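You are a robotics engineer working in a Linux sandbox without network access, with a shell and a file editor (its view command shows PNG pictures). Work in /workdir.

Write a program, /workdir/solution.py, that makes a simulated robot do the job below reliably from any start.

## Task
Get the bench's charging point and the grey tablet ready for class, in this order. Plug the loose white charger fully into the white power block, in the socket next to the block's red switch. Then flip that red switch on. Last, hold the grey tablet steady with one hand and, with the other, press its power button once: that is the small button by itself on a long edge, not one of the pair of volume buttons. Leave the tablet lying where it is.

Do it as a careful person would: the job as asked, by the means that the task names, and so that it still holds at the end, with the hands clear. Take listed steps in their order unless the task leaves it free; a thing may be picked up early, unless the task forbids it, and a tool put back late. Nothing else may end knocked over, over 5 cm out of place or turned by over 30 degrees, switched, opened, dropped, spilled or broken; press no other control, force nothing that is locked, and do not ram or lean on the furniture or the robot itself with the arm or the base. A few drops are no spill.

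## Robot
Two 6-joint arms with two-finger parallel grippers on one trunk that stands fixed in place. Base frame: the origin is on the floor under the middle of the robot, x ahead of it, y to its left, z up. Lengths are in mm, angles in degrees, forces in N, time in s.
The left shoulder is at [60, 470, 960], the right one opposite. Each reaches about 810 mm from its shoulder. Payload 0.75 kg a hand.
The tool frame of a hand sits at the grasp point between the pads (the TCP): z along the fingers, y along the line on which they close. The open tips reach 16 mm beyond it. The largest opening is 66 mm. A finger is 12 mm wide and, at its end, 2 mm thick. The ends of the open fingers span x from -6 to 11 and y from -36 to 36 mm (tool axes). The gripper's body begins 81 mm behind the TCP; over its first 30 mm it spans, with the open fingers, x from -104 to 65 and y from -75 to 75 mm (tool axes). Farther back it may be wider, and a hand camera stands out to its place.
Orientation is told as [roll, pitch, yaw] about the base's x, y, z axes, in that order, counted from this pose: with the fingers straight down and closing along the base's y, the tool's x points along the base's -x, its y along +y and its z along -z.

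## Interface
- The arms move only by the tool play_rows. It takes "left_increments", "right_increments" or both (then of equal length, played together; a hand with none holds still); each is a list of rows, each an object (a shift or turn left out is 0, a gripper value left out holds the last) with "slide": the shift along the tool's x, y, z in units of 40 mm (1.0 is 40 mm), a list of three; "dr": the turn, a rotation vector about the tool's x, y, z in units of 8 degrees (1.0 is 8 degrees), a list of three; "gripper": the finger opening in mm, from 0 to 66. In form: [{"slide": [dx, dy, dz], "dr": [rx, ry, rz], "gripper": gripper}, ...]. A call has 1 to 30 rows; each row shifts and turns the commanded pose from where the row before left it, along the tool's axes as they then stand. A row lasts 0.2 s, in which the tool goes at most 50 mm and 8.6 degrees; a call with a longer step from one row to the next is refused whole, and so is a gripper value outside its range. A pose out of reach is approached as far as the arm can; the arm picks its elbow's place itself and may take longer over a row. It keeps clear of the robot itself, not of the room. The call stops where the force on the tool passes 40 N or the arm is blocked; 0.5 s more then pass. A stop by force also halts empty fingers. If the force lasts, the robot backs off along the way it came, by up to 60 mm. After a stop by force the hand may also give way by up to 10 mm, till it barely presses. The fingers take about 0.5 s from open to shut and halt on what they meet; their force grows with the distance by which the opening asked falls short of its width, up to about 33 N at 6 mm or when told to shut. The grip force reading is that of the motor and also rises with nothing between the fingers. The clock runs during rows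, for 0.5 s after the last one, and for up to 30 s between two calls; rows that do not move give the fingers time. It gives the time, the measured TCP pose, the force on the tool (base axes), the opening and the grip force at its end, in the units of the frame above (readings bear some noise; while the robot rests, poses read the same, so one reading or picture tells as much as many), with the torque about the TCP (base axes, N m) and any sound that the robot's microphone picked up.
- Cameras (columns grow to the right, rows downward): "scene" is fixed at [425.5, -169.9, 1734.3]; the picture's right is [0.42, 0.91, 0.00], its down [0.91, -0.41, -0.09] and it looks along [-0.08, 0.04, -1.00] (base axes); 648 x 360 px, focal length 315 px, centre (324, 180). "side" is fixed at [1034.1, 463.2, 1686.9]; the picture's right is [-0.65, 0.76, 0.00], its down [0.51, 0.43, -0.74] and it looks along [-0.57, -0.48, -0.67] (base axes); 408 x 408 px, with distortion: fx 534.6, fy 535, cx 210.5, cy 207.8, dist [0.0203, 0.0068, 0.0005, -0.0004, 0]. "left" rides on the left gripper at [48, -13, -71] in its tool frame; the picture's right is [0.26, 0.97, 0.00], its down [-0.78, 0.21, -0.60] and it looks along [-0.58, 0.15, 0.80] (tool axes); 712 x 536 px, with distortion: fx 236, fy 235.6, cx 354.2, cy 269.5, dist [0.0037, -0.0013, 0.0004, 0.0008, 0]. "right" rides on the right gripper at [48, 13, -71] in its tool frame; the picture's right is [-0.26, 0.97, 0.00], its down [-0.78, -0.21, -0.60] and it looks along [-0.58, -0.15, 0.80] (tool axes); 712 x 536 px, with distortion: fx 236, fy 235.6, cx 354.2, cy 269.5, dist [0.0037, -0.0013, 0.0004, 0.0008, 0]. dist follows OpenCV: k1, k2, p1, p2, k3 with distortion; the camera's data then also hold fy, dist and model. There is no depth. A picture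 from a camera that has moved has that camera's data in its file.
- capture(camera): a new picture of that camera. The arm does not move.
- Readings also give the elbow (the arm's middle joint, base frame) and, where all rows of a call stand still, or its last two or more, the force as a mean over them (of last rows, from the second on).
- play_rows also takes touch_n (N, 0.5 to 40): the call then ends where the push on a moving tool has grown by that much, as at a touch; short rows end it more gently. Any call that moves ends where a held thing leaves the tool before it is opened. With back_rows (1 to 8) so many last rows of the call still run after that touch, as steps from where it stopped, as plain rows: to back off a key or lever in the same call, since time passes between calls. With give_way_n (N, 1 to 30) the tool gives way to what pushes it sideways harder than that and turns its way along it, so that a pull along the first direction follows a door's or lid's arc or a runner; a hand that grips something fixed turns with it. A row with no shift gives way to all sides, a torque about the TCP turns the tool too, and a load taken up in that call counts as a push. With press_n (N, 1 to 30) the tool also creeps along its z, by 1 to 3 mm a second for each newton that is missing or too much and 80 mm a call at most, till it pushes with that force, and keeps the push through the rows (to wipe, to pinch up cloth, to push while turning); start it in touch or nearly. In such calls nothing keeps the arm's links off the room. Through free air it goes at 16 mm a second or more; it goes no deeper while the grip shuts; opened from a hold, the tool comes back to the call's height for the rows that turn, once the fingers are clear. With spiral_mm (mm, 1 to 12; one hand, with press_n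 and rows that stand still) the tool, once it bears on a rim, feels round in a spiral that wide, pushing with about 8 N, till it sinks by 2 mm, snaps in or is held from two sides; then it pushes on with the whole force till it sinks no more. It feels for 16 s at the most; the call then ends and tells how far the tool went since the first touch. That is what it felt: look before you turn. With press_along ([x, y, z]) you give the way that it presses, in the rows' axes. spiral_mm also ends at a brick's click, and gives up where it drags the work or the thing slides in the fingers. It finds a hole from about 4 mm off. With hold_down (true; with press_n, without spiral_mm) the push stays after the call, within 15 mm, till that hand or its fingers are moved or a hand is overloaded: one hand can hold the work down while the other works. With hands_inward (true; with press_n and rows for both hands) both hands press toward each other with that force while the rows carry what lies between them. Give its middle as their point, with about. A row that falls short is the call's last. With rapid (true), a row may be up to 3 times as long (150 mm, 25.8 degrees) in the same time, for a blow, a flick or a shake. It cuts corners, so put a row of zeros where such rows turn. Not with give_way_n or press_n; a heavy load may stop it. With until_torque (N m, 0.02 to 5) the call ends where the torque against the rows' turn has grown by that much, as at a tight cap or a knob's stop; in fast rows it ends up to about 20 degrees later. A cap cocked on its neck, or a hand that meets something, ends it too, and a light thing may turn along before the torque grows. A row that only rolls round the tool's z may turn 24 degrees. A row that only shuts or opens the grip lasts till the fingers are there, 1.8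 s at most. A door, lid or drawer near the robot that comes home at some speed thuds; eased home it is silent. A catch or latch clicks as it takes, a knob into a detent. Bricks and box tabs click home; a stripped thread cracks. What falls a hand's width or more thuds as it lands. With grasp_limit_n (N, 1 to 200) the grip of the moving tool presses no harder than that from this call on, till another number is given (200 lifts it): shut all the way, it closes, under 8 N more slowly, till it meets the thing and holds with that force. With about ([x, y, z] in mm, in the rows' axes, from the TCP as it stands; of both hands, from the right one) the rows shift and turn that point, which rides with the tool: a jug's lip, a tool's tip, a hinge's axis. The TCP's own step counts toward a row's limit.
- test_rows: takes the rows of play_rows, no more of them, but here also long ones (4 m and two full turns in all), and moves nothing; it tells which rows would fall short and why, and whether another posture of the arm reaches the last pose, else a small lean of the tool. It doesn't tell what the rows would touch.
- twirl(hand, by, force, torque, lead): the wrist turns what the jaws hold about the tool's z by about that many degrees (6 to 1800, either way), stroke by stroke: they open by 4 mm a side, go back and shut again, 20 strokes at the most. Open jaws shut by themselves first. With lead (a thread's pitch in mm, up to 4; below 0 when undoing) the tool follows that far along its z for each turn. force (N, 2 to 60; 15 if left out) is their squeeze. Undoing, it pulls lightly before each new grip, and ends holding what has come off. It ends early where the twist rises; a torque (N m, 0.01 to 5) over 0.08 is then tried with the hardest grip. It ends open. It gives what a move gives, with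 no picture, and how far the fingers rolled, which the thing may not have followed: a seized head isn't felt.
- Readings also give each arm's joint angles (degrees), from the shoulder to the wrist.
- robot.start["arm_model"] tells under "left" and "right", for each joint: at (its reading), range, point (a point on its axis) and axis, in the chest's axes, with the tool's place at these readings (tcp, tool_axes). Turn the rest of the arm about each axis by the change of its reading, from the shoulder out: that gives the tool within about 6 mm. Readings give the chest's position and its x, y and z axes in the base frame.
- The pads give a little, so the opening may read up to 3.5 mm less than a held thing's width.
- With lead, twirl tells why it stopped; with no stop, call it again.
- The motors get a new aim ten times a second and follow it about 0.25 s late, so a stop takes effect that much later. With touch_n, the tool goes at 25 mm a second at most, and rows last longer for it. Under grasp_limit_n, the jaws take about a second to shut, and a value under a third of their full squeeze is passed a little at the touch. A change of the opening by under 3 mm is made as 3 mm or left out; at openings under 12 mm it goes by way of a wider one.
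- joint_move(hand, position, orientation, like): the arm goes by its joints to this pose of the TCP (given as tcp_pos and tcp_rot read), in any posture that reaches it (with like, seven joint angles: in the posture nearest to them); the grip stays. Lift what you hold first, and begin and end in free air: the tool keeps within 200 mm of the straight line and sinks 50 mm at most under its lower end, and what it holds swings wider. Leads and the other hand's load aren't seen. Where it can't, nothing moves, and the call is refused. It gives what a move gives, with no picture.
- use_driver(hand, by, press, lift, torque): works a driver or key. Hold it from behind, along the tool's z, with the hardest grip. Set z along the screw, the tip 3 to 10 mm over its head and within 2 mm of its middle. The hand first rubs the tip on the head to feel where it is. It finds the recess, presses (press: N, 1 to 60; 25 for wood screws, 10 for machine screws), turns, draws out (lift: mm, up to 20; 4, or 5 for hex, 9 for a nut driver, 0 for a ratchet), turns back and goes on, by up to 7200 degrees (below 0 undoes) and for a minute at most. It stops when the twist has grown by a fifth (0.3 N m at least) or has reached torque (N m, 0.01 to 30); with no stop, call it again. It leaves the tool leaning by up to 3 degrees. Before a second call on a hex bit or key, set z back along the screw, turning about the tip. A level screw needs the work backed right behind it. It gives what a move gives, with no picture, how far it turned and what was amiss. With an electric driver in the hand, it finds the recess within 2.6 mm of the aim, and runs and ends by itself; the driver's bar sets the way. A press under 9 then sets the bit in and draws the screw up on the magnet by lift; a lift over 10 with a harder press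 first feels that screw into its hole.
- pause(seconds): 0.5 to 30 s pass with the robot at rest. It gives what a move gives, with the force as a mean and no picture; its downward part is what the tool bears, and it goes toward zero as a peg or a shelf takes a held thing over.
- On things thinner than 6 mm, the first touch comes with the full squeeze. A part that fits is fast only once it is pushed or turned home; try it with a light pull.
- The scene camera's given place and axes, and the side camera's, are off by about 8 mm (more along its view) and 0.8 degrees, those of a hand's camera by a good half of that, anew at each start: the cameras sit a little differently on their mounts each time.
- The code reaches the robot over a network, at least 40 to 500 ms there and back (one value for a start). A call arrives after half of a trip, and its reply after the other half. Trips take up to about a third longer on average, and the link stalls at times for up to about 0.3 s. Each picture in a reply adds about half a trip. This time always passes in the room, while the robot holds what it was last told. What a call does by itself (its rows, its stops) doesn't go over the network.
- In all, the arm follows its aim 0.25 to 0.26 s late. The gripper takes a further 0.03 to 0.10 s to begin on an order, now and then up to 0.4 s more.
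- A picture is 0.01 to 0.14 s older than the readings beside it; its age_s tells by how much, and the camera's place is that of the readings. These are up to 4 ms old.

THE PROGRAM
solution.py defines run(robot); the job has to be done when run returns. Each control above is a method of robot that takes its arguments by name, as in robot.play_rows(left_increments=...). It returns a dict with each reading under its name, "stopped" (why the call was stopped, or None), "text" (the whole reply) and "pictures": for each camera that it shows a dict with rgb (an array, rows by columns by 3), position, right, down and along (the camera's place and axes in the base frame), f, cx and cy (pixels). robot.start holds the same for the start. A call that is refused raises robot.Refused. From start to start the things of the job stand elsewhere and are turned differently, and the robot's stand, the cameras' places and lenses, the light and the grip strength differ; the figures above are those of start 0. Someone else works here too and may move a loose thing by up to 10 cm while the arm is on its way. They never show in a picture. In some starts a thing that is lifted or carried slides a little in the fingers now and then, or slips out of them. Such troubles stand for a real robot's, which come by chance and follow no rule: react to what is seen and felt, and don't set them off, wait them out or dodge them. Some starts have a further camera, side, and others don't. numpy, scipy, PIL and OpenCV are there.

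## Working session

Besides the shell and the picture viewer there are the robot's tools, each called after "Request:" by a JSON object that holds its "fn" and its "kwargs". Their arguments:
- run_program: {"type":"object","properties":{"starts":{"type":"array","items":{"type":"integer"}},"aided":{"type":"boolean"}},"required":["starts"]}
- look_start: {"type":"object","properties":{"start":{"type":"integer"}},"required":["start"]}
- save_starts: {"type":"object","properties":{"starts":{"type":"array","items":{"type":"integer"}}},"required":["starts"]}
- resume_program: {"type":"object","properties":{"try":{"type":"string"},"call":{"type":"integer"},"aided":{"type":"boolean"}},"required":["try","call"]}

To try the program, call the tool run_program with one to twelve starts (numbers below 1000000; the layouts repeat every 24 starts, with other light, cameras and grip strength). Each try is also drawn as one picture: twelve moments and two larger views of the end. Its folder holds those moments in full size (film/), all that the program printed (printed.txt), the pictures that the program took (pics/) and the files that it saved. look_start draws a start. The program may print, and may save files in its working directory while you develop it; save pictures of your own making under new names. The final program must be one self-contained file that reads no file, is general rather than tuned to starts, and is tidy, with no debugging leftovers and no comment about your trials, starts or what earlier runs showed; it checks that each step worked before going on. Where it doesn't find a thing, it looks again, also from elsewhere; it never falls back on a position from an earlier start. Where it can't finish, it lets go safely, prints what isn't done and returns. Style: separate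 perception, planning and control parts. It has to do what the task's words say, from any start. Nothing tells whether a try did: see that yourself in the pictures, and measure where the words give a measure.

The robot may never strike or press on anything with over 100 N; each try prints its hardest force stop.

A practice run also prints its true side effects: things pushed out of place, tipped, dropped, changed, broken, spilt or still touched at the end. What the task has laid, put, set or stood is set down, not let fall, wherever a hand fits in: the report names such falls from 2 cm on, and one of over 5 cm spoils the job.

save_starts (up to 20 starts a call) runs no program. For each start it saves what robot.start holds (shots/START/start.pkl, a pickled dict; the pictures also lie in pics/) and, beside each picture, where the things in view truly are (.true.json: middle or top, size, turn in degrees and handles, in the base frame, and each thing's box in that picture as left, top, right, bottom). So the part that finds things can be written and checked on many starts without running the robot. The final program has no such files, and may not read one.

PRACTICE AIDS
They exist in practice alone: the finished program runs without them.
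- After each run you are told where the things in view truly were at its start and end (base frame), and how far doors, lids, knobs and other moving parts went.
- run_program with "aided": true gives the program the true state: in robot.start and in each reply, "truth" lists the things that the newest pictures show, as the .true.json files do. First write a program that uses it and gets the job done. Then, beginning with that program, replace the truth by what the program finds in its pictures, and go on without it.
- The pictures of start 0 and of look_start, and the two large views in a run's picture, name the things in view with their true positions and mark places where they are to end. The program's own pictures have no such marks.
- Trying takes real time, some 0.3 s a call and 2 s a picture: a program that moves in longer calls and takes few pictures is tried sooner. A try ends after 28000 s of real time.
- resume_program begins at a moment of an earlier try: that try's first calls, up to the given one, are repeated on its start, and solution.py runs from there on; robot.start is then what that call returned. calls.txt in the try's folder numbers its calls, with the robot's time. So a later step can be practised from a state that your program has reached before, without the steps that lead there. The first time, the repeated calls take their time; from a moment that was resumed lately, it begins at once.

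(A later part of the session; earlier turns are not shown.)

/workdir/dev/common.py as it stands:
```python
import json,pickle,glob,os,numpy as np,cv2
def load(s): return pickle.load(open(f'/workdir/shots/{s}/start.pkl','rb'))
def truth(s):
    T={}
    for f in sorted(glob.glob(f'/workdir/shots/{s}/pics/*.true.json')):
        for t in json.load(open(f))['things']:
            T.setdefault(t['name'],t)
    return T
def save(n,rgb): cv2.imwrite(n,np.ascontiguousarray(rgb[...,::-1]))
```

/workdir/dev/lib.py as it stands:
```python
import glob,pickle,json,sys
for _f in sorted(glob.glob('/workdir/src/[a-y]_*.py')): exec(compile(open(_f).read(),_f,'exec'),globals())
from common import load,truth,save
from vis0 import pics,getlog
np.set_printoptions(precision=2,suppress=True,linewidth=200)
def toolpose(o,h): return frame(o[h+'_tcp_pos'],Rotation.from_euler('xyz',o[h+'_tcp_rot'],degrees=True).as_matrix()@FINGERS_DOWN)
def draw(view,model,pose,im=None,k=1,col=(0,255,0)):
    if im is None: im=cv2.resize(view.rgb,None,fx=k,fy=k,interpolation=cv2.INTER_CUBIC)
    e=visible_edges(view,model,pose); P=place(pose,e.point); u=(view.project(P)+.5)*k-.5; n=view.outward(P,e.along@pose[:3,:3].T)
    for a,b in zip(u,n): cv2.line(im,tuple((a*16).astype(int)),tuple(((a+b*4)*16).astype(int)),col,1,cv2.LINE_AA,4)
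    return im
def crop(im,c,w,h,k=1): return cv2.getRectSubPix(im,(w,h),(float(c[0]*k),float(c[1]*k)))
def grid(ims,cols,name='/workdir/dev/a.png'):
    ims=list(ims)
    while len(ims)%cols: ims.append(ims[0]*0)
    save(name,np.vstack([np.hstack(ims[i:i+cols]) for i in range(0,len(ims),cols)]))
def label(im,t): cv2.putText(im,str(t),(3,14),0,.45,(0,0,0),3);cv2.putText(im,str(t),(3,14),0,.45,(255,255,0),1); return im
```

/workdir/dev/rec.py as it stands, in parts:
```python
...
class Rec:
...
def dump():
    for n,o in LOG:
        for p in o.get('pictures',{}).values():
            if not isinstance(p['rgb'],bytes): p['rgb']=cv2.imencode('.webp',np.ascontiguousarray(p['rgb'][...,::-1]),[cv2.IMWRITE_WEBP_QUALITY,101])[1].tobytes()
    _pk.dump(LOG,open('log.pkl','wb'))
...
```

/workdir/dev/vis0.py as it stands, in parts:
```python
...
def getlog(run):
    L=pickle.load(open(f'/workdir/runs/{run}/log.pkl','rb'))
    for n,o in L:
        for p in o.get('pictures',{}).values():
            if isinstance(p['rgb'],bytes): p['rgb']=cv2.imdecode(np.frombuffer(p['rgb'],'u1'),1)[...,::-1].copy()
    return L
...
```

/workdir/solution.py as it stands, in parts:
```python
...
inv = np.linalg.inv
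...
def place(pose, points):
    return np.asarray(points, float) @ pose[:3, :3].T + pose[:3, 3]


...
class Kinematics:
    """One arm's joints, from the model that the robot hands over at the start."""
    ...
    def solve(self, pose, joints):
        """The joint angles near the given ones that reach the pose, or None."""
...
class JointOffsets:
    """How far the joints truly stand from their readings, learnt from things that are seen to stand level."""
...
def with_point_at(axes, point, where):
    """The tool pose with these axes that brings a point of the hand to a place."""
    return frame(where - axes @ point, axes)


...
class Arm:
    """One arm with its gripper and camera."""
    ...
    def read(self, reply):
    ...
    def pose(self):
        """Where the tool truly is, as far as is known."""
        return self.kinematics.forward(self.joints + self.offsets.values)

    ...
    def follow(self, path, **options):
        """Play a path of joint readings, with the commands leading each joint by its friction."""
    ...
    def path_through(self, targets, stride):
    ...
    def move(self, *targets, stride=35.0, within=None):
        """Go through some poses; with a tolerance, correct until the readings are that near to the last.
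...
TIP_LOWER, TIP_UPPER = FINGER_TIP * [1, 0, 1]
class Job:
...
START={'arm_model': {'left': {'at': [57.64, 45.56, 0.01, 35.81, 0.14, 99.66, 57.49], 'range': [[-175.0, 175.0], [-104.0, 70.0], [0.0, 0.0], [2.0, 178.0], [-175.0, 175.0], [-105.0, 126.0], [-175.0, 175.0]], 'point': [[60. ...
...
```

```bash
cd /workdir; cat > dev/mkres.py <<'E'
"""mkres.py run call exp.py : solution.py for a resumed experiment, with the job's state rebuilt"""
from lib import *
L=getlog(sys.argv[1]); st=L[0][1]; call=int(sys.argv[2])
S={k:st[k] for k in ('arm_model','chest position','chest axes')}
class R: start=st
for h in ('left','right'):
    p=st['pictures'][h]; p['rgb']=np.zeros((4,4,3),np.uint8)
arms={h:Arm(R,h) for h in ('left','right')}; n=-1; state={}
for name,o in L:
    if name!='tag':
        n+=1
        if n>call: break
        if 'right_tcp_pos' in o: last=o
    elif o['name']=='look':
        a=arms[o['hand']]; a.read(last); a.offsets.values=a.kinematics.solve(o['tool'],a.joints)-a.joints; a.mount=inv(o['tool'])@o['pose']
    elif o['name']=='follow': arms[o['hand']].slack=o['slack']
    elif o['name']=='fit' and o['fit'][1]>0.55:
        key={'together':'tablet','tablet_model':'tablet','block_model':'block','charger_model':'charger'}.get(o['model'])
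        if key: state[key]=o['fit'][0].tolist()
A={h:dict(offsets=a.offsets.values.tolist(),mount=a.mount.tolist(),stated=a.stated_mount.tolist(),slack=np.array(a.slack).tolist()) for h,a in arms.items()}
src=''.join(open(f).read() for f in sorted(glob.glob('/workdir/src/[a-y]_*.py')))+open('/workdir/dev/rec.py').read()
src+='\nSTART=%r\nARMS=%r\nSTATE=%r\n'%(S,A,state)+'''
def revive(robot):
    job=Job.__new__(Job); job.robot=robot; job.overview=job.block=job.charger=job.tablet=job.hold=None; job.yaw=-90.; job.sway=0.
    for hand,d in ARMS.items():
        a=Arm.__new__(Arm); a.robot,a.hand=robot,hand; a.kinematics=Kinematics(START,hand); a.offsets=JointOffsets(a.kinematics)
        a.offsets.values=np.array(d['offsets']); a.offsets.doubt*=0.2; a.mount=np.array(d['mount']); a.stated_mount=np.array(d['stated']); a.mount_support=1.0
        a.slack,a.heard=np.array(d['slack']),[]; a.read(robot.start); setattr(job,hand,a)
    for k,v in STATE.items(): setattr(job,k,np.array(v))
    robot.start.setdefault('pictures',{}).setdefault('scene',None)
    return job
def blue(robot):
    o=robot.capture(camera='right'); r=o['pictures']['right']['rgb'].astype(int)
    return int(((r[...,2]-r[...,0]>70)&(r[...,1]-r[...,0]>40)).mean()*1000)
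'''+open('/workdir/dev/'+sys.argv[3]).read()
open('/workdir/solution.py','w').write(src)
E
cat > dev/e12.py <<'E'
def run(robot):
    robot=Rec(robot); job=revive(robot); a=job.right; T=job.tablet
    tip=lambda: place(inv(T)@a.pose,TIP_UPPER)
    axes=a.pose[:3,:3]
    at=lambda y,z: with_point_at(axes,TIP_UPPER,place(T,[78.5,-70.5+y,z]))
    print('start',blue(robot),tip())
    for depth,z,wait in ((3,-5,0),(5,-5,0),(7,-5,0),(5,-7,0),(7,-7,0),(7,-7,4),(7,-7,0)):
        a.move(at(-7,-4),stride=6.0,within=1.2); a.heard=[]; t0=tip()
        a.follow(a.path_through([at(-4,z),at(depth,z)],4.0)); h=list(a.heard); t1=tip(); f=a.force; b1=blue(robot)
        if wait: robot.pause(seconds=wait); b1=(b1,blue(robot))
        a.heard=[]; a.move(at(-7,-4),stride=4.0)
        print(depth,z,t0,'in',t1,f,h,b1,'out',tip(),a.heard,blue(robot))
    dump()
E
cd dev; python3 mkres.py 032_start100 115 e12.py
```

```text
(no output)
```

Request:
{"fn": "resume_program", "kwargs": {"try": "032_start100", "call": 115}}

```text
start 100: the program crashed; ended at 240 s after 49 calls; force stops 0; side effects: tablet is still touched; picture: runs/034_start100/film.png
truly, at the start (base frame, mm): charger middle [325.0, -144.0, 736.0], turned 146.0 degrees; desk socket middle [577.0, -285.0, 746.0], turned -90.0 degrees; power block switch middle [497.0, -280.0, 748.0], turned to -12.0 degrees (shut -12.0, open 12.0); tablet middle [290.0, 70.0, 710.0], turned 90.0 degrees; grey tablet power button middle [368.0, 2.0, 712.0], slid to -0.0 (shut 0.0, open 0.0); charging plug middle [415.0, 51.0, 708.0], turned 0.0 degrees; charging lead middle [505.0, -117.0, 710.0]; spray bottle trigger middle [730.0, 13.0, 930.0], turned to -0.0 degrees (shut 0.0, open 20.0); spray bottle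 middle [730.0, 50.0, 840.0], turned 90.0 degrees
truly, at the end (base frame, mm): charger middle [577.0, -285.0, 771.0], turned -90.0 degrees; desk socket middle [577.0, -285.0, 746.0], turned -90.0 degrees; power block switch middle [497.0, -280.0, 748.0], turned to 11.9 degrees (shut -12.0, open 12.0); tablet middle [293.0, 68.0, 710.0], turned 94.0 degrees; charging plug middle [415.0, 51.0, 708.0], turned -3.0 degrees; grey tablet volume down button middle [264.0, -3.0, 712.0], slid to -0.0 (shut 0.0, open 0.0); grey tablet volume up button middle [242.0, -4.0, 712.0], slid to -0.0 (shut 0.0, open 0.0); charging lead middle [541.0, -100.0, 714.0]; spray bottle middle [730.0, 50.0, 840.0], turned 90.0 degrees; highlighter middle [671.0, 265.0, 713.0], turned 95.0 degrees; pen middle [680.0, 325.0, 710.0], turned -4.0 degrees; highlighter cap middle [716.0, 270.0, 713.0], turned 95.0 degrees
truly, parts that move: power block switch turns from -12 (shut) to 12 (open) degrees: -12 at the start, -12 to 11.9 on the way, 11.9 at the end; grey tablet power button slides from 0 (shut) to 0 (open) mm: -0 at the start, -0 to -0 on the way, -0 at the end; spray bottle trigger turns from 0 (shut) to 20 (open) degrees: -0 at the start, -0 to -0 on the way, -0 at the end; grey tablet volume down button slides from 0 (shut) to 0 (open) mm: -0 at the start, -0 to -0 on the way, -0 at the end; grey tablet volume up button slides from 0 (shut) to 0 (open) mm: -0 at the start, -0 to -0 on the way, -0 at the end
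start 29 [ 79.02 -78.01  -3.15]
3 -5 [ 78.42 -78.27  -4.17] in [ 79.86 -70.31  -5.41] [-13.7 -16.1   5.9] [] 35 out [ 78.33 -75.    -3.21] ['click'] 30
5 -5 [ 78.51 -78.33  -3.86] in [ 81.46 -69.    -5.56] [-14.  -18.9   7.8] ['click'] 0 out [ 76.88 -74.3   -3.92] [] 0
7 -5 [ 77.48 -79.17  -5.58] in [ 79.71 -67.66  -5.54] [-12.9 -18.5   8. ] ['click'] 36 out [ 75.36 -75.8   -5.35] [] 29
5 -7 [ 78.3  -78.62  -4.05] in [ 81.25 -67.49  -5.62] [-14.1 -17.1   6.6] [] 0 out [ 78.25 -75.97  -5.13] [] 0
7 -7 [ 78.42 -77.08  -3.24] in [ 82.63 -68.5   -5.64] [-13.4 -20.3  11.6] [] 0 out [ 75.26 -73.45  -5.25] ['click'] 30
7 -7 [ 77.94 -77.76  -3.18] in [ 81.36 -66.18  -5.49] [-13.9 -17.1   8. ] ['click'] (0, 0) out [ 75.54 -74.87  -4.66] [] 0
7 -7 [ 78.64 -77.41  -4.65] in [ 80.78 -66.4   -5.79] [-14.1 -17.8   8.9] [] 0 out [ 75.39 -75.16  -4.24] [] 0
Traceback (most recent call last):
  File "solution.py", line 1476, in run
    dump()
    ~~~~^^
  File "solution.py", line 1436, in dump
    if not isinstance(p['rgb'],bytes): p['rgb']=cv2.imencode('.webp',np.ascontiguousarray(p['rgb'][...,::-1]),[cv2.IMWRITE_WEBP_QUALITY,101])[1].tobytes()
                      ~^^^^^^^
TypeError: 'NoneType' object is not subscriptable
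```

```bash
cd /workdir; ls; ls dev; wc -l src/*; cat src/r_job.py
```

```text
__pycache__
dev
pics
runs
shots
solution.py
src
start0
a.png
b.png
base.py
base2.py
brief.sh
common.py
e1.py
e10.py
e11.py
e12.py
e2.py
e3.py
e4.py
e5.py
e6.py
e7.py
e8.py
e9.py
ends.py
fingerfit.py
fol.py
kin.py
last.py
lib.py
mk.sh
mkres.py
mont.py
rec.py
show.py
src_030
t1.py
t10.py
t11.py
t12.py
t13.py
t14.py
t15.py
t16.py
t17.py
t18.py
t19.py
t2.py
t20.py
t21.py
t22.py
t23.py
t24.py
t25.py
t26.py
t3.py
t30.py
t31.py
t32.py
t33.py
t34.py
t35.py
t4.py
t5.py
t6.py
t7.py
t8.py
t9.py
vis0.py
zoom.py
   70 src/a_geometry.py
  217 src/b_view.py
  100 src/c_models.py
  171 src/d_find.py
  241 src/m_plan.py
  192 src/p_control.py
  427 src/r_job.py
 1418 total


# ======================================================================================
# The job
# ======================================================================================

Kind = namedtuple("Kind", "name spot measure distance lean")
BLOCK = Kind("power block", spot_block, measure_block, 190.0, 15.0)
CHARGER = Kind("charger", spot_charger, measure_charger, 190.0, 10.0)
TABLET = Kind("grey tablet", spot_tablet, measure_tablet, 230.0, 20.0)

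TIP_MIDDLE = FINGER_TIP.mean(0) * [1, 0, 1]
TIP_LOWER, TIP_UPPER = FINGER_TIP * [1, 0, 1]


class Job:
    def __init__(self, robot):
        self.robot = robot
        self.right, self.left = Arm(robot, "right"), Arm(robot, "left")
        self.overview = self.block = self.charger = self.tablet = self.hold = None
        self.yaw = self.sway = 0.0

    # ---- Finding things ----

    def sightings(self, kind, arm):
        """Rough poses of a thing: from the fixed cameras, then from the hand at several places."""
        arm.park()
        cameras = [camera for camera in ("scene", "side") if camera in self.robot.start["pictures"]]
        views = [View(self.robot.capture(camera=camera)["pictures"][camera]) for camera in cameras]
        self.overview = views[0]
        for rank in zip_longest(*(kind.spot(view) for view in views)):
            yield from (pose for pose in rank if pose is not None)
        side = np.sign(arm.kinematics.shoulder[1])
        for x, y in ((360, 120), (560, 260), (340, -60), (520, 60), (360, 320)):
            lookout = plan_view(arm.kinematics, np.array([x, side * y, BENCH]), 340.0)
            if lookout is not None:
                arm.travel(lookout)
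                yield from kind.spot(arm.look())

    def inspect(self, kind, arm, rough, yaw=None):
        """Measure a thing from above, at or near a rough pose; gives the fit and its view, or None."""
        for _ in range(3):
            middle = rough[:3, 3]
            tool = plan_view(arm.kinematics, middle, kind.distance, yaw, kind.lean)
            if tool is None:
                return None
            arm.grip(arm.OPEN)
            arm.travel(tool)
            view = arm.look(calibrate=True)
            near = [pose for pose in kind.spot(view) if norm(pose[:2, 3] - middle[:2]) < 150]
            near = [pose for pose in near if self.may_be(kind, pose)]
            fit = next(filter(None, (kind.measure(view, pose) for pose in near[:2] + [rough])), None)
            rough = fit.pose if fit else near[0] if near else rough
            if norm(rough[:2, 3] - middle[:2]) < (45 if fit else 20):
                return fit and (fit, view)
        return None

    def may_be(self, kind, pose):
        """Parts of the block are as white as the charger."""
        if kind is not CHARGER:
            return True
        x, y, _ = place(inv(self.block), pose[:3, 3])
        return not (-135 < x < 150 and abs(y) < 55)

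    def find(self, kind, arm, last=None):
        """Find a thing, first where it was last seen, and measure it from near by."""
        tried = []
        for rough in chain([] if last is None else [last], self.sightings(kind, arm)):
            if self.may_be(kind, rough) and sum(norm(rough[:2, 3] - spot) < 40 for spot in tried) < 2:
                tried.append(rough[:2, 3])
                found = self.inspect(kind, arm, rough)
                if found:
                    return found[0]
        raise Trouble(f"the {kind.name} was not found")

    # ---- Plugging in ----

    def plug_in(self):
        arm = self.right
        self.left.park()
        self.block = levelled(arm.learn(self.find(BLOCK, arm), BENCH + BLOCK_HEIGHT))
        # The lead has to leave toward the middle of the bench, or it would double back under the charger.
        self.yaw = 90.0 * np.sign(place(inv(self.block), arm.kinematics.shoulder)[1])
        for _ in range(6):
            if self.pick_charger(arm) and self.insert_charger(arm):
                return
        raise Trouble("the charger would not go in")

    def pick_charger(self, arm):
        """Take the charger; false where it was not where it had been seen."""
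        fit = self.find(CHARGER, arm, self.charger)
        self.charger = levelled(arm.learn(fit, BENCH - PIN_TIPS[2]))
        grasp = plan_grasp(arm.kinematics, self.charger)
        note('grasp',grasp is not None and (heading(grasp[:3,1]),-np.degrees(np.arcsin(grasp[2,0]))),self.charger[:3,3],heading(self.charger[:3,0]),fit.support,arm.offsets.values) #D
        if grasp is None:
            raise Trouble("the charger is out of reach")
        arm.travel(backed(self.charger @ grasp, 65, 15), BENCH + 165)
        for distance, doubt in ((25, [7, 7, 5, 1.5, 1.5, 4]), (0, [3, 3, 3, 1, 1, 2]), (0, [2, 2, 2, 1, 1, 1.5]),
                                (0, [2, 2, 2, 1, 1, 1.5]), (0, [2, 2, 2, 1, 1, 1.5])):
            fit = fit_model(arm.look(), charger_model, self.charger, doubt)
            note('  approach',round(fit.support,2),fit.seen,step_between(self.charger,fit.pose),step_between(fit.pose @ grasp, arm.pose)) #D
            if fit.support < (0.6 if distance else 0.45):
                arm.move(backed(arm.pose, 40, 20), stride=15.0)
                return False
            self.charger = levelled(arm.learn(fit, BENCH - PIN_TIPS[2]) if distance else fit.pose)
            miss = step_between(self.charger @ grasp, arm.pose)
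            if abs(miss[1]) < 1.2 and norm(miss[:3]) < 3.5:
                break
            arm.move(backed(self.charger @ grasp, distance), stride=12.0, within=4.0 if distance else 1.5)
        return self.lift_charger(arm)

    def lift_charger(self, arm):
        """Shut the fingers round the charger and raise it a little; false where it did not come along."""
        self.hold = inv(arm.pose) @ self.charger
        arm.grip(0)
        say(arm,'shut') #D
        arm.move(shifted(arm.pose, 25 * Z), stride=12.0)
        return self.track_charger(arm, arm.look(), [2, 0.7, 2, 0.5, 2, 0.5])

    def track_charger(self, arm, view, doubt=(1, 0.7, 1, 0.5, 1, 0.5)):
        """Measure how the charger lies between the fingers; false where it is not there."""
        if arm.opening < 20:
            return False
        prior = arm.pose @ squared(self.hold)
        steady = fit_model(view, charger_model, prior, doubt)
        slid = fit_model(view, charger_model, shifted(prior, -6 * Z), [8, 0.7, 11, 0.5, 10, 0.5])
        fit = slid if slid.support > steady.support + 0.08 else steady
        note('  hold',round(steady.support,2),round(slid.support,2),step_between(prior,fit.pose),inv(inv(arm.pose)@fit.pose)[:3]@np.r_[PADS,1],step_between(levelled(fit.pose),fit.pose)[3:],self.robot.truth.get('charger',{}).get('tilt')) #D
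        if fit.support > 0.4:
            self.hold = inv(arm.pose) @ fit.pose
        return True

    def grasp_will_do(self, arm):
        """The hand has to lean well over for its camera to see the pins, and to reach a far socket."""
        sway, best = (plan_sway(arm.kinematics, self.block, self.yaw, tool) for tool in (inv(self.hold), side_grasp()))
        distance, angle = gap(inv(self.hold), side_grasp())
        return sway is not None and sway < (best or 0) + 2.5 and distance < 20 and angle < 23

    def shift_grasp(self, arm):
        """Stand the charger on the bench, where the loosened fingers keep it upright, and lean the hand over."""
        rest = plan_rest(arm.kinematics, self.overview, self.block, self.yaw, inv(self.hold))
        if rest is None:
            raise Trouble("there is no place to stand the charger")
        arm.travel(shifted(rest @ inv(self.hold), 30 * Z), arm.pose[2, 3] + 60, within=5.0)
        for height in (8, -3):
            if not self.track_charger(arm, arm.look()):
                return False
            arm.move(shifted(rest @ inv(self.hold), height * Z), stride=5.0, within=2.0 if height > 0 else None)
            say(arm,'rest') #D
        self.charger = arm.pose @ self.hold
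        note('  stands',self.charger[:3,3],step_between(rest,self.charger)) #D
        self.charger = levelled(self.charger)
        arm.grip(2 * CHARGER_HALF[1] + 9)
        arm.look() #D
        note(self.robot.truth.get('charger')) #D
        arm.move(*pivoting(arm.pose, self.charger @ side_grasp(), PADS), within=2.5)
        arm.look() #D
        note(self.robot.truth.get('charger')) #D
        return self.lift_charger(arm)

    def over_socket(self, arm, height):
        """The tool's pose that has the held charger's pins this high above the holes."""
        self.sway = plan_sway(arm.kinematics, self.block, self.yaw, inv(self.hold), self.sway)
        if self.sway is None:
            raise Trouble("the socket is out of reach")
        return shifted(entry_pose(self.block, self.yaw, self.sway) @ inv(self.hold), height * self.block[:3, 2])

    def sight_socket(self, arm, doubt=(2.5, 2.5, 2.5, 1, 1, 1)):
        """Measure the held charger and the block in one picture; gives the pins' tips and the twist."""
        view = arm.look()
        if not self.track_charger(arm, view):
            raise Trouble("the charger slipped out")
        charger = arm.pose @ self.hold
        view.blockers.append(charger_solid(charger))
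        fit = fit_model(view, block_model(), self.block, doubt)
        if fit.support > 0.55:
            self.block = fit.pose
        entry = entry_pose(self.block, self.yaw, self.sway)
        note('  socket',round(fit.support,2),fit.seen,place(inv(self.block) @ charger, PIN_TIPS),step_between(entry, charger)[3:],self.sway,arm.joints[1:3]) #D
        return place(inv(self.block) @ charger, PIN_TIPS), gap(entry, charger)[1]

    def carry_charger(self, arm):
        """Bring the held charger over the socket; false where it is lost on the way."""
        for _ in range(2):
            if not (self.grasp_will_do(arm) or self.shift_grasp(arm)):
                return False
        self.sway = 0.0
        above = self.over_socket(arm, 38)
        arm.rise(above[2, 3])
        arm.reach(above, stride=25.0, within=8.0)
        self.sight_socket(arm, [8, 8, 8, 2, 2, 3])
        return True

    def enter_holes(self, arm):
        """Steer the pins into the holes by sight and feel; false where they stand on the plate."""
        arm.move(self.over_socket(arm, 14), stride=8.0, within=3.0)
        allowance = np.zeros(3)
        for attempt in range(5):
            for _ in range(5):
                tips, twist = self.sight_socket(arm)
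                if norm(tips[:2] - allowance[:2]) < 1.0 and 1.5 < tips[2] < 7 and twist < 1.8:
                    break
                arm.move(shifted(self.over_socket(arm, 4), self.block[:3, :3] @ allowance), stride=8.0, within=1.2)
            arm.follow(arm.path_through([shifted(self.over_socket(arm, -5), self.block[:3, :3] @ allowance)], 3.0))
            say(arm,'down') #D
            tips, _ = self.sight_socket(arm)
            note(self.robot.truth.get('charger')) #D
            # Pins that stand on the plate are at its height, which settles their distance from the camera.
            ray = tips - place(inv(self.block) @ arm.pose, arm.mount[:3, 3])
            miss = tips - ray * np.clip(tips[2], -2.5, 0) / ray[2]
            note('  miss',miss,allowance) #D
            if norm(miss[:2]) > 2.0 and tips[2] > -4.5 and attempt < 2:
                allowance[:2] = np.clip(allowance[:2] - 0.7 * miss[:2], -4, 4)
                arm.move(shifted(arm.pose, 6 * Z), stride=6.0)
                continue
            arm.bear_down(12.0, 2.0, wrist=0.3, spiral_mm=4.0)
            say(arm,'press') #D
            tips, _ = self.sight_socket(arm)
            note(self.robot.truth.get('charger')) #D
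            if "snap" in arm.heard or (tips[2] < -4.5 and norm(tips[:2]) < 8):
                return True
            arm.move(shifted(arm.pose, 8 * Z), stride=6.0)
        return False

    def insert_charger(self, arm):
        """Carry the held charger to the socket and push it home; false where it has to be taken anew."""
        if not self.carry_charger(arm):
            return False
        arm.heard = []
        if not self.enter_holes(arm):
            raise Trouble("the pins did not find the holes")
        if self.sway == 0:
            arm.push_until_snap([])
        arm.grip(arm.OPEN)
        arm.move(backed(arm.pose, 45, 10), stride=12.0)
        seat = frame(SEATED_HEIGHT * Z, turn(Z, self.yaw))
        for pushes in range(3):
            proud = self.charger_stands_proud(arm, seat)
            if "snap" in arm.heard:
                return True
            viewpoint = arm.pose
            self.push_home(arm, proud)
            arm.grip(arm.OPEN)
            arm.travel(viewpoint, BENCH + 160)
        raise Trouble("the charger did not go fully in")

    def charger_stands_proud(self, arm, seat):
        """How far the charger in the socket is from being fully in."""
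        view = arm.look()
        charger = fit_model(view, charger_model, self.block @ shifted(seat, 2 * Z), [2, 2, 4, 3, 2, 1])
        view.blockers.append(charger_solid(charger.pose))
        block = fit_model(view, block_model(), self.block, [2.5, 2.5, 2.5, 1, 1, 1])
        if block.support > 0.55:
            self.block = block.pose
        note('  proud',round(charger.support,2),round(block.support,2),step_between(self.block@seat,charger.pose),self.robot.truth.get('charger')) #D
        return place(inv(self.block), charger.pose[:3, 3])[2] - SEATED_HEIGHT

    def push_home(self, arm, proud):
        """Push the charger down from its top with the shut fingertips."""
        top = place(self.block, (SEATED_HEIGHT + CHARGER_HALF[2] + max(proud, 0)) * Z)
        tool = plan_poke(arm.kinematics, top, TIP_LOWER, heading(top - arm.kinematics.shoulder), 25.0)
        arm.rise(BENCH + 160)
        arm.grip(0)
        arm.travel(shifted(tool, 12 * Z), BENCH + 160, within=2.0)
        arm.follow(arm.path_through([shifted(tool, -2 * Z)], 5.0))
        say(arm,'ontop') #D
        arm.push_until_snap(np.array([[-4, 0, 0], [8, 0, 0], [-4, -6, 0], [0, 12, 0]]) @ self.block[:3, :3].T)
        arm.rise(BENCH + 160)

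    # ---- Switching on ----

    def switch_on(self):
        arm = self.right
        end = ROCKER_PIVOT + turn(Y, -ROCKER_TILT) @ (ROCKER_HALF * [1, 0, 1] - 5 * X)
        for _ in range(2):
            spot = place(self.block, end)
            tool = plan_poke(arm.kinematics, spot, TIP_LOWER, heading(spot - arm.kinematics.shoulder), 15.0)
            if tool is None:
                raise Trouble("the switch is out of reach")
            arm.rise(BENCH + 150)
            arm.grip(0)
            for height, doubt in ((45, 7), (18, 3)):
                arm.travel(with_point_at(tool[:3, :3], TIP_LOWER, place(self.block, end) + height * Z),
                           BENCH + (150 if height > 20 else 0), within=3.0)
                fit = fit_model(arm.look(), rocker_model(-ROCKER_TILT), self.block, [doubt] * 3 + [1, 1, 1.5])
                note('  rocker',round(fit.support,2),fit.seen,step_between(self.block,fit.pose)) #D
                if fit.support > 0.7:
                    self.block = fit.pose
            start = with_point_at(tool[:3, :3], TIP_LOWER, place(self.block, end) + 6 * Z)
            for depth in (13, 19, 26, 34):
                arm.move(start, stride=8.0, within=2.0)
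                heard = arm.tap(start, -(6 + depth) * Z, 6.0, dwell=3)
                say(arm,'tap%d'%depth) #D
                if heard:
                    break
            if self.switch_is_on(arm):
                return
        raise Trouble("the switch did not flip")

    def switch_is_on(self, arm):
        """Look at the rocker from the side."""
        arm.rise(BENCH + 150)
        arm.grip(arm.OPEN)
        tool = plan_view(arm.kinematics, place(self.block, -30 * X), 150.0, heading(self.block[:3, 1]), 30.0)
        arm.travel(tool, BENCH + 150)
        view = arm.look()
        view.blockers.append(charger_solid(self.block @ frame(SEATED_HEIGHT * Z, turn(Z, 90))))
        rough = max((fit_model(view, block_model(tilt), self.block, [6, 6, 6, 1.5, 1.5, 2])
                     for tilt in (-ROCKER_TILT, ROCKER_TILT)), key=lambda fit: fit.support)
        off, on = (fit_model(view, rocker_model(tilt), rough.pose, [1, 1, 1, 0.5, 0.5, 0.5]).support
                   for tilt in (-ROCKER_TILT, ROCKER_TILT))
        note('  switch',round(rough.support,2),off,on,self.robot.truth.get('power block switch',{}).get('now')) #D
        self.block = rough.pose
        return on > off

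    # ---- Pressing the power button ----

    def press_power(self):
        for _ in range(4):
            presser, holder, button = self.find_button()
            presser.park()
            if self.hold_tablet(holder, button) and self.press_button(presser, holder, button):
                return
            self.clear_hands()
        raise Trouble("the power button was not pressed")

    def find_button(self):
        """Find the tablet and its power button; gives the arm on the button's side, the other arm and its place."""
        for presser, holder in ((self.right, self.left), (self.left, self.right)) * 2:
            fit = self.find(TABLET, presser, self.tablet)
            self.tablet = levelled(presser.learn(fit, BENCH + TABLET_HEIGHT))
            if place(inv(self.tablet), presser.kinematics.shoulder)[1] > 0:
                self.tablet = self.tablet @ frame(rotation=turn(Z, 180))
            for distance, lean in ((170.0, 30.0), (210.0, 35.0)):
                edge = place(self.tablet, -TABLET_HALF[1] * Y)
                tool = plan_view(presser.kinematics, edge, distance, heading(self.tablet[:3, 1]), lean)
                if tool is not None:
                    presser.travel(tool)
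                    view = presser.look()
                    fit = measure_tablet(view, self.tablet)
                    button = fit and find_power_button(view, fit.pose)
                    note('  button',fit and (round(fit.support,2),fit.seen,step_between(self.tablet,fit.pose)),button) #D
                    if button is not None:
                        self.tablet = levelled(presser.learn(fit, BENCH + TABLET_HEIGHT))
                        return presser, holder, button
            presser.park()
        raise Trouble("the power button was not found")

    def hold_tablet(self, arm, button):
        """Hold the tablet down with a finger on each side of its hump; false where it was not as seen."""
        found = self.inspect(TABLET, arm, self.tablet, heading(-self.tablet[:3, 1]))
        if not found:
            return False
        tablet = levelled(arm.learn(found[0], BENCH + TABLET_HEIGHT))
        if tablet[:3, 0] @ self.tablet[:3, 0] < 0:
            tablet = tablet @ frame(rotation=turn(Z, 180))
        tool = plan_poke(arm.kinematics, place(tablet, [0.25 * button, 6.0, 0.0]), TIP_LOWER,
                         heading(-tablet[:3, 1]), 36.0, swings=range(-45, 46, 15), sways=(0,))
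        if tool is None:
            raise Trouble("the tablet is out of reach")
        tool = inv(tablet) @ tool
        arm.reach(shifted(tablet @ tool, 45 * Z), within=5.0)
        fit = fit_model(arm.look(), tablet_model, tablet, [4, 4, 4, 1, 1, 1.5])
        note('  holdfit',round(fit.support,2),fit.seen,step_between(tablet,fit.pose),arm.offsets.values,heading(-tool[:3,0]),np.degrees(np.arccos(-tool[2,2]))) #D
        if fit.support < 0.6:
            return False
        self.tablet = levelled(arm.learn(fit, BENCH + TABLET_HEIGHT))
        tool = self.tablet @ tool
        arm.move(shifted(tool, 12 * Z), stride=12.0, within=2.5)
        arm.follow(arm.path_through([shifted(tool, 2 * Z)], 4.0))
        say(arm,'touch'+str(arm.pose[:3,3]-tool[:3,3])) #D
        stopped = arm.bear_down(12.0, 3.0, hold_down=True)
        say(arm,'hold'+str(arm.pose[:3,3]-tool[:3,3])) #D
        return not stopped and abs(arm.pose[2, 3] - tool[2, 3]) < 6

    def press_button(self, arm, holder, button):
        """Press the button once; false where the tablet was not as seen or the button gave no answer."""
        face = np.array([button, -TABLET_HALF[1] - 1.5, -BUTTON_DEPTH - 1.0])
        tool = plan_poke(arm.kinematics, place(self.tablet, face), TIP_UPPER, heading(self.tablet[:3, 1]), 22.0,
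                         swings=range(-30, 31, 10), other_hand=holder.pose)
        if tool is None:
            raise Trouble("the power button is out of reach")
        note('  presser',heading(-tool[:3,0]),np.degrees(np.arccos(-tool[2,2])),hand_gap(tool,holder.pose)) #D
        tool = inv(self.tablet) @ tool

        def before(distance, height=0.0):
            return self.tablet @ shifted(tool, [0, -distance, height])

        arm.travel(before(45, 95))
        for distance, height, doubt in ((45, 95, [10, 10, 6, 2, 2, 4]), (18, 50, [3, 3, 3, 1, 1, 1.5]),
                                        (10, 18, [2, 2, 2, 0.5, 0.5, 0.7])):
            arm.move(before(distance, height), stride=20.0, within=1 + height / 10)
            view = arm.look()
            view.blockers += finger_solids(holder.pose, holder.opening)
            fit = fit_model(view, together(tablet_model, button_model(button)), self.tablet, doubt)
            shown = fit_model(view, button_model(button), fit.pose, [0.3, 0.3, 0.3, 0.1, 0.1, 0.1], scales=()).support
            note('  near',round(fit.support,2),fit.seen,round(shown,2),step_between(self.tablet,fit.pose),fit.spread,self.robot.truth.get('grey tablet power button',{}).get('centre')) #D
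            if fit.support < 0.5:
                return False
            self.tablet = fit.pose
        arm.grip(0)
        for depth in (2.5, 4.5, 6.5, 9.0):
            arm.move(before(7), stride=6.0, within=1.2)
            note('  start',place(inv(self.tablet)@arm.pose,TIP_UPPER),arm.force) #D
            heard = arm.tap(before(7), (7 + depth) * self.tablet[:3, 1], 4.0)
            say(arm,'tap%d'%depth) #D
            if "click" in heard:
                break
        arm.move(before(15, 5), before(30, 70), stride=15.0)
        arm.grip(arm.OPEN)
        lit = screen_is_lit(arm.look(), self.tablet)
        note('lit',lit) #D
        return lit or "click" in heard

    def clear_hands(self):
        for arm in (self.left, self.right):
            arm.rise(BENCH + 100)
        for arm in (self.left, self.right):
            arm.park()


def run(robot):
    job = Job(robot)
    job.plug_in()
    job.switch_on()
    job.press_power()
    job.clear_hands()
```

```bash
cd /workdir; cat src/p_control.py; cat dev/e12.py; cat dev/mkres.py; cat dev/mk.sh; cat dev/e5.py
```

```text
# ======================================================================================
# Control
# ======================================================================================

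class Trouble(Exception):
    """A step could not be done."""


class Arm:
    """One arm with its gripper and camera."""

    # Friction lets each joint rest this far to either side of its command.
    PLAY = np.array([0.15, 1.2, 0.4, 0.3, 0.35, 0.3])
    # The slack that is left when a stop has set the command to the measured pose.
    SLACK_AFTER_STOP = np.array([0.0, 0.9, 0.0, 0.0, 0.0, 0.0])
    OPEN = 66.0

    def __init__(self, robot, hand):
        self.robot, self.hand = robot, hand
        self.kinematics = Kinematics(robot.start, hand)
        self.offsets = JointOffsets(self.kinematics)
        self.slack, self.heard = np.zeros(6), []
        self.read(robot.start)
        self.stated_mount = self.mount = inv(self.pose) @ View(robot.start["pictures"][hand]).pose
        self.mount_support = 0.55

    def read(self, reply):
        self.reply = reply
        rotation = Rotation.from_euler("xyz", reply[self.hand + "_tcp_rot"], degrees=True).as_matrix()
        rough = np.array(reply[self.hand + "_joint angles"])[Kinematics.JOINTS]
        exact = self.kinematics.solve(frame(reply[self.hand + "_tcp_pos"], rotation @ FINGERS_DOWN), rough)
        self.joints = rough if exact is None else exact
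        self.force = np.array(reply[self.hand + "_ft_force"])
        self.opening = reply[self.hand + "_width"]
        self.listen(reply)

    def listen(self, reply):
        self.heard += [sound.strip() for sound in (reply.get("heard") or "").split(",") if sound]

    @property
    def pose(self):
        """Where the tool truly is, as far as is known."""
        return self.kinematics.forward(self.joints + self.offsets.values)

    def play(self, rows, **options):
        """Play any number of rows; gives the reason of a stop, or None."""
        for first in range(0, len(rows), 30):
            self.read(self.robot.play_rows(**{self.hand + "_increments": rows[first:first + 30]}, **options))
            if self.reply["stopped"]:
                self.slack = self.SLACK_AFTER_STOP
                break
        return self.reply["stopped"]

    @staticmethod
    def rows_through(poses):
        rows = []
        for start, end in zip(poses, poses[1:]):
            step = step_between(start, end)
            count = int(max(norm(step[:3]) / 45.0, norm(step[3:]) / 8.0)) + 1
            for done in range(count):
                slide = turn(step[3:], -done / count) @ step[:3]
                rows.append({"slide": (slide / count / 40).tolist(), "dr": (step[3:] / count / 8).tolist()})
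        return rows

    def follow(self, path, **options):
        """Play a path of joint readings, with the commands leading each joint by its friction."""
        slack = self.slack
        aims = [self.joints + slack]
        for before, after in zip([self.joints] + path, path):
            needed = np.clip(slack + 8 * (after - before), -self.PLAY, self.PLAY)
            if len(path) > 1 and np.abs(needed - slack).max() > 0.8:
                aims.append(before + needed)
            slack = needed
            aims.append(after + slack)
        limits = self.kinematics.limits
        aims = np.clip(aims, limits[:, 0] + 1, limits[:, 1] - 1)
        stopped = self.play(self.rows_through([self.kinematics.forward(aim) for aim in aims]), **options)
        if not stopped:
            self.slack = np.clip(aims[-1] - self.joints, -self.PLAY, self.PLAY)
        return stopped

    def path_through(self, targets, stride):
        path = [self.joints + self.offsets.values]
        for target in targets:
            stretch = route(self.kinematics, path[-1], target, stride)
            if stretch is None:
                raise Trouble(f"the {self.hand} hand cannot reach {target[:3, 3].round()}")
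            path += stretch
        return [joints - self.offsets.values for joints in path[1:]]

    def move(self, *targets, stride=35.0, within=None):
        """Go through some poses; with a tolerance, correct until the readings are that near to the last.

        Gives false where the arm was stopped on its way.
        """
        for _ in range(4):
            if self.follow(self.path_through(targets, stride)):
                return False
            targets = targets[-1:]
            distance, angle = gap(self.pose, targets[0])
            if within is None or (distance < within and angle < max(within, 0.8)):
                break
        return True

    def reach(self, target, **options):
        """Go to a pose through free air, where friction in a stretched arm may still trip a stop."""
        if not any(self.move(target, **options) for _ in range(3)):
            raise Trouble(f"the {self.hand} arm is blocked")

    def rise(self, height):
        """Go straight up until the tool is at least this high, drawing in where the reach is short."""
        inward = unit((self.kinematics.shoulder - self.pose[:3, 3]) * [1, 1, 0])
        lift = height - self.pose[2, 3]
        for draw in (0, 15, 30, 60) if lift > 3 else ():
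            target = shifted(self.pose, lift * Z + draw * inward)
            if draw == 60 or ease(self.kinematics, [target]) > 0:
                return self.reach(target, stride=25.0)

    def travel(self, target, height=BENCH + 130, within=None):
        """Go to a pose, passing over the things on the bench."""
        self.rise(height)
        above = shifted(target, max(height - target[2, 3], 0) * Z)
        if above[2, 3] > target[2, 3] + 3:
            self.reach(above)
        self.reach(target, within=within)

    def bear_down(self, force, seconds, shift=np.zeros(3), wrist=0.65, **options):
        """Creep down until the tool pushes with a force; the first second also shifts it.

        The shoulder and the wrist give, so the command has to swing about both, or the tool would skid.
        """
        axes, lever = self.pose[:3, :3], self.pose[:3, 3] - self.kinematics.shoulder
        direction = unit(unit(np.cross(np.cross(Z, lever), lever)) + wrist * (axes[2, 2] * axes[:, 2] - Z))
        aim = self.path_through([shifted(self.pose, 5 * direction)], 35.0)[-1]
        slack = np.clip(8 * (aim - self.joints), -self.PLAY, self.PLAY)
        rows = [{"slide": (shift @ axes / 200).tolist()}] * 5 + [{}] * round(seconds * 5 - 5)
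        stopped = self.play(rows, press_n=force, press_along=(direction @ axes).tolist(), **options)
        if not stopped:
            self.slack = slack
        return stopped

    def ease_off(self):
        self.bear_down(1.0, 2.4)

    def push_until_snap(self, rocks):
        """Push down, rocking the tool by these shifts until a snap is heard, then a little longer."""
        for shift in [np.zeros(3), *rocks]:
            where=self.pose[:3,3] #D
            stopped = self.bear_down(22.0, 3.0, shift)
            say(self,'push %s moved %s'%(shift,self.pose[:3,3]-where)) #D
            if stopped:
                return
            if "snap" in self.heard:
                break
        if not self.bear_down(22.0, 1.4):
            self.ease_off()

    def tap(self, start, shift, stride, dwell=1):
        """Push in from a pose and come straight back; gives the sounds heard."""
        self.heard = []
        deepest = shifted(start, shift)
        if self.follow(self.path_through([deepest] * (1 + dwell) + [start], stride)):
            self.move(start, stride=stride)
        return self.heard

    def grip(self, opening):
        if abs(opening - self.opening) > 1:
            self.play([{"gripper": float(opening)}, {}])

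    def look(self, calibrate=False):
        """A picture from the hand; with calibrate, the open fingers in it tell where the camera really sits."""
        reply = self.robot.capture(camera=self.hand)
        self.listen(reply)
        view = View(reply["pictures"][self.hand], self.stated_mount)
        if calibrate and self.opening > self.OPEN - 1 and self.mount_support < 0.9:
            fit = fit_model(view, finger_model(self.opening), np.eye(4), [4, 4, 5, 0.4, 0.4, 0.4])
            if fit.support > self.mount_support:
                self.mount, self.mount_support = inv(fit.pose) @ self.stated_mount, fit.support
        view.pose, view.blockers = self.pose @ self.mount, finger_solids(self.pose, self.opening)
        return view

    def learn(self, fit, height):
        """Better the joint offsets from a thing just seen standing level; gives its corrected pose."""
        relative = inv(self.pose) @ fit.pose
        self.offsets.learn(self.joints, relative, fit.spread, height)
        return self.pose @ relative

    def park(self):
        """Go to the arm's own side, out of the fixed cameras' sight of the bench."""
        self.travel(frame([330, 0.85 * self.kinematics.shoulder[1], BENCH + 270], hand_axes(0)))
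def run(robot):
    robot=Rec(robot); job=revive(robot); a=job.right; T=job.tablet
    tip=lambda: place(inv(T)@a.pose,TIP_UPPER)
    axes=a.pose[:3,:3]
    at=lambda y,z: with_point_at(axes,TIP_UPPER,place(T,[78.5,-70.5+y,z]))
    print('start',blue(robot),tip())
    for depth,z,wait in ((3,-5,0),(5,-5,0),(7,-5,0),(5,-7,0),(7,-7,0),(7,-7,4),(7,-7,0)):
        a.move(at(-7,-4),stride=6.0,within=1.2); a.heard=[]; t0=tip()
        a.follow(a.path_through([at(-4,z),at(depth,z)],4.0)); h=list(a.heard); t1=tip(); f=a.force; b1=blue(robot)
        if wait: robot.pause(seconds=wait); b1=(b1,blue(robot))
        a.heard=[]; a.move(at(-7,-4),stride=4.0)
        print(depth,z,t0,'in',t1,f,h,b1,'out',tip(),a.heard,blue(robot))
    dump()
"""mkres.py run call exp.py : solution.py for a resumed experiment, with the job's state rebuilt"""
from lib import *
L=getlog(sys.argv[1]); st=L[0][1]; call=int(sys.argv[2])
S={k:st[k] for k in ('arm_model','chest position','chest axes')}
class R: start=st
for h in ('left','right'):
    p=st['pictures'][h]; p['rgb']=np.zeros((4,4,3),np.uint8)
arms={h:Arm(R,h) for h in ('left','right')}; n=-1; state={}
for name,o in L:
    if name!='tag':
        n+=1
        if n>call: break
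        if 'right_tcp_pos' in o: last=o
    elif o['name']=='look':
        a=arms[o['hand']]; a.read(last); a.offsets.values=a.kinematics.solve(o['tool'],a.joints)-a.joints; a.mount=inv(o['tool'])@o['pose']
    elif o['name']=='follow': arms[o['hand']].slack=o['slack']
    elif o['name']=='fit' and o['fit'][1]>0.55:
        key={'together':'tablet','tablet_model':'tablet','block_model':'block','charger_model':'charger'}.get(o['model'])
        if key: state[key]=o['fit'][0].tolist()
A={h:dict(offsets=a.offsets.values.tolist(),mount=a.mount.tolist(),stated=a.stated_mount.tolist(),slack=np.array(a.slack).tolist()) for h,a in arms.items()}
src=''.join(open(f).read() for f in sorted(glob.glob('/workdir/src/[a-y]_*.py')))+open('/workdir/dev/rec.py').read()
src+='\nSTART=%r\nARMS=%r\nSTATE=%r\n'%(S,A,state)+'''
def revive(robot):
    job=Job.__new__(Job); job.robot=robot; job.overview=job.block=job.charger=job.tablet=job.hold=None; job.yaw=-90.; job.sway=0.
    for hand,d in ARMS.items():
        a=Arm.__new__(Arm); a.robot,a.hand=robot,hand; a.kinematics=Kinematics(START,hand); a.offsets=JointOffsets(a.kinematics)
        a.offsets.values=np.array(d['offsets']); a.offsets.doubt*=0.2; a.mount=np.array(d['mount']); a.stated_mount=np.array(d['stated']); a.mount_support=1.0
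        a.slack,a.heard=np.array(d['slack']),[]; a.read(robot.start); setattr(job,hand,a)
    for k,v in STATE.items(): setattr(job,k,np.array(v))
    robot.start.setdefault('pictures',{}).setdefault('scene',None)
    return job
def blue(robot):
    o=robot.capture(camera='right'); r=o['pictures']['right']['rgb'].astype(int)
    return int(((r[...,2]-r[...,0]>70)&(r[...,1]-r[...,0]>40)).mean()*1000)
'''+open('/workdir/dev/'+sys.argv[3]).read()
open('/workdir/solution.py','w').write(src)
#!/bin/bash
cd /workdir; cat src/[a-y]_*.py dev/rec.py dev/$1 > solution.py; python3 -m py_compile solution.py

_run=run
def run(robot):
    robot=Rec(robot)
    try: _run(robot)
    except Trouble as t: note('TROUBLE',t); print('TROUBLE',t)
    finally: dump()
_look=Arm.look
def _l(self,*a,**k):
    v=_look(self,*a,**k); tag('look',hand=self.hand,pose=v.pose,tool=self.pose,opening=self.opening); return v
Arm.look=_l
_fit=fit_model
def fit_model(view,model,prior,sigma,*a,**k):
    f=_fit(view,model,prior,sigma,*a,**k); tag('fit',model=model.__qualname__.split('.')[0],prior=prior,sigma=sigma,fit=tuple(f),view=view.pose); return f
```

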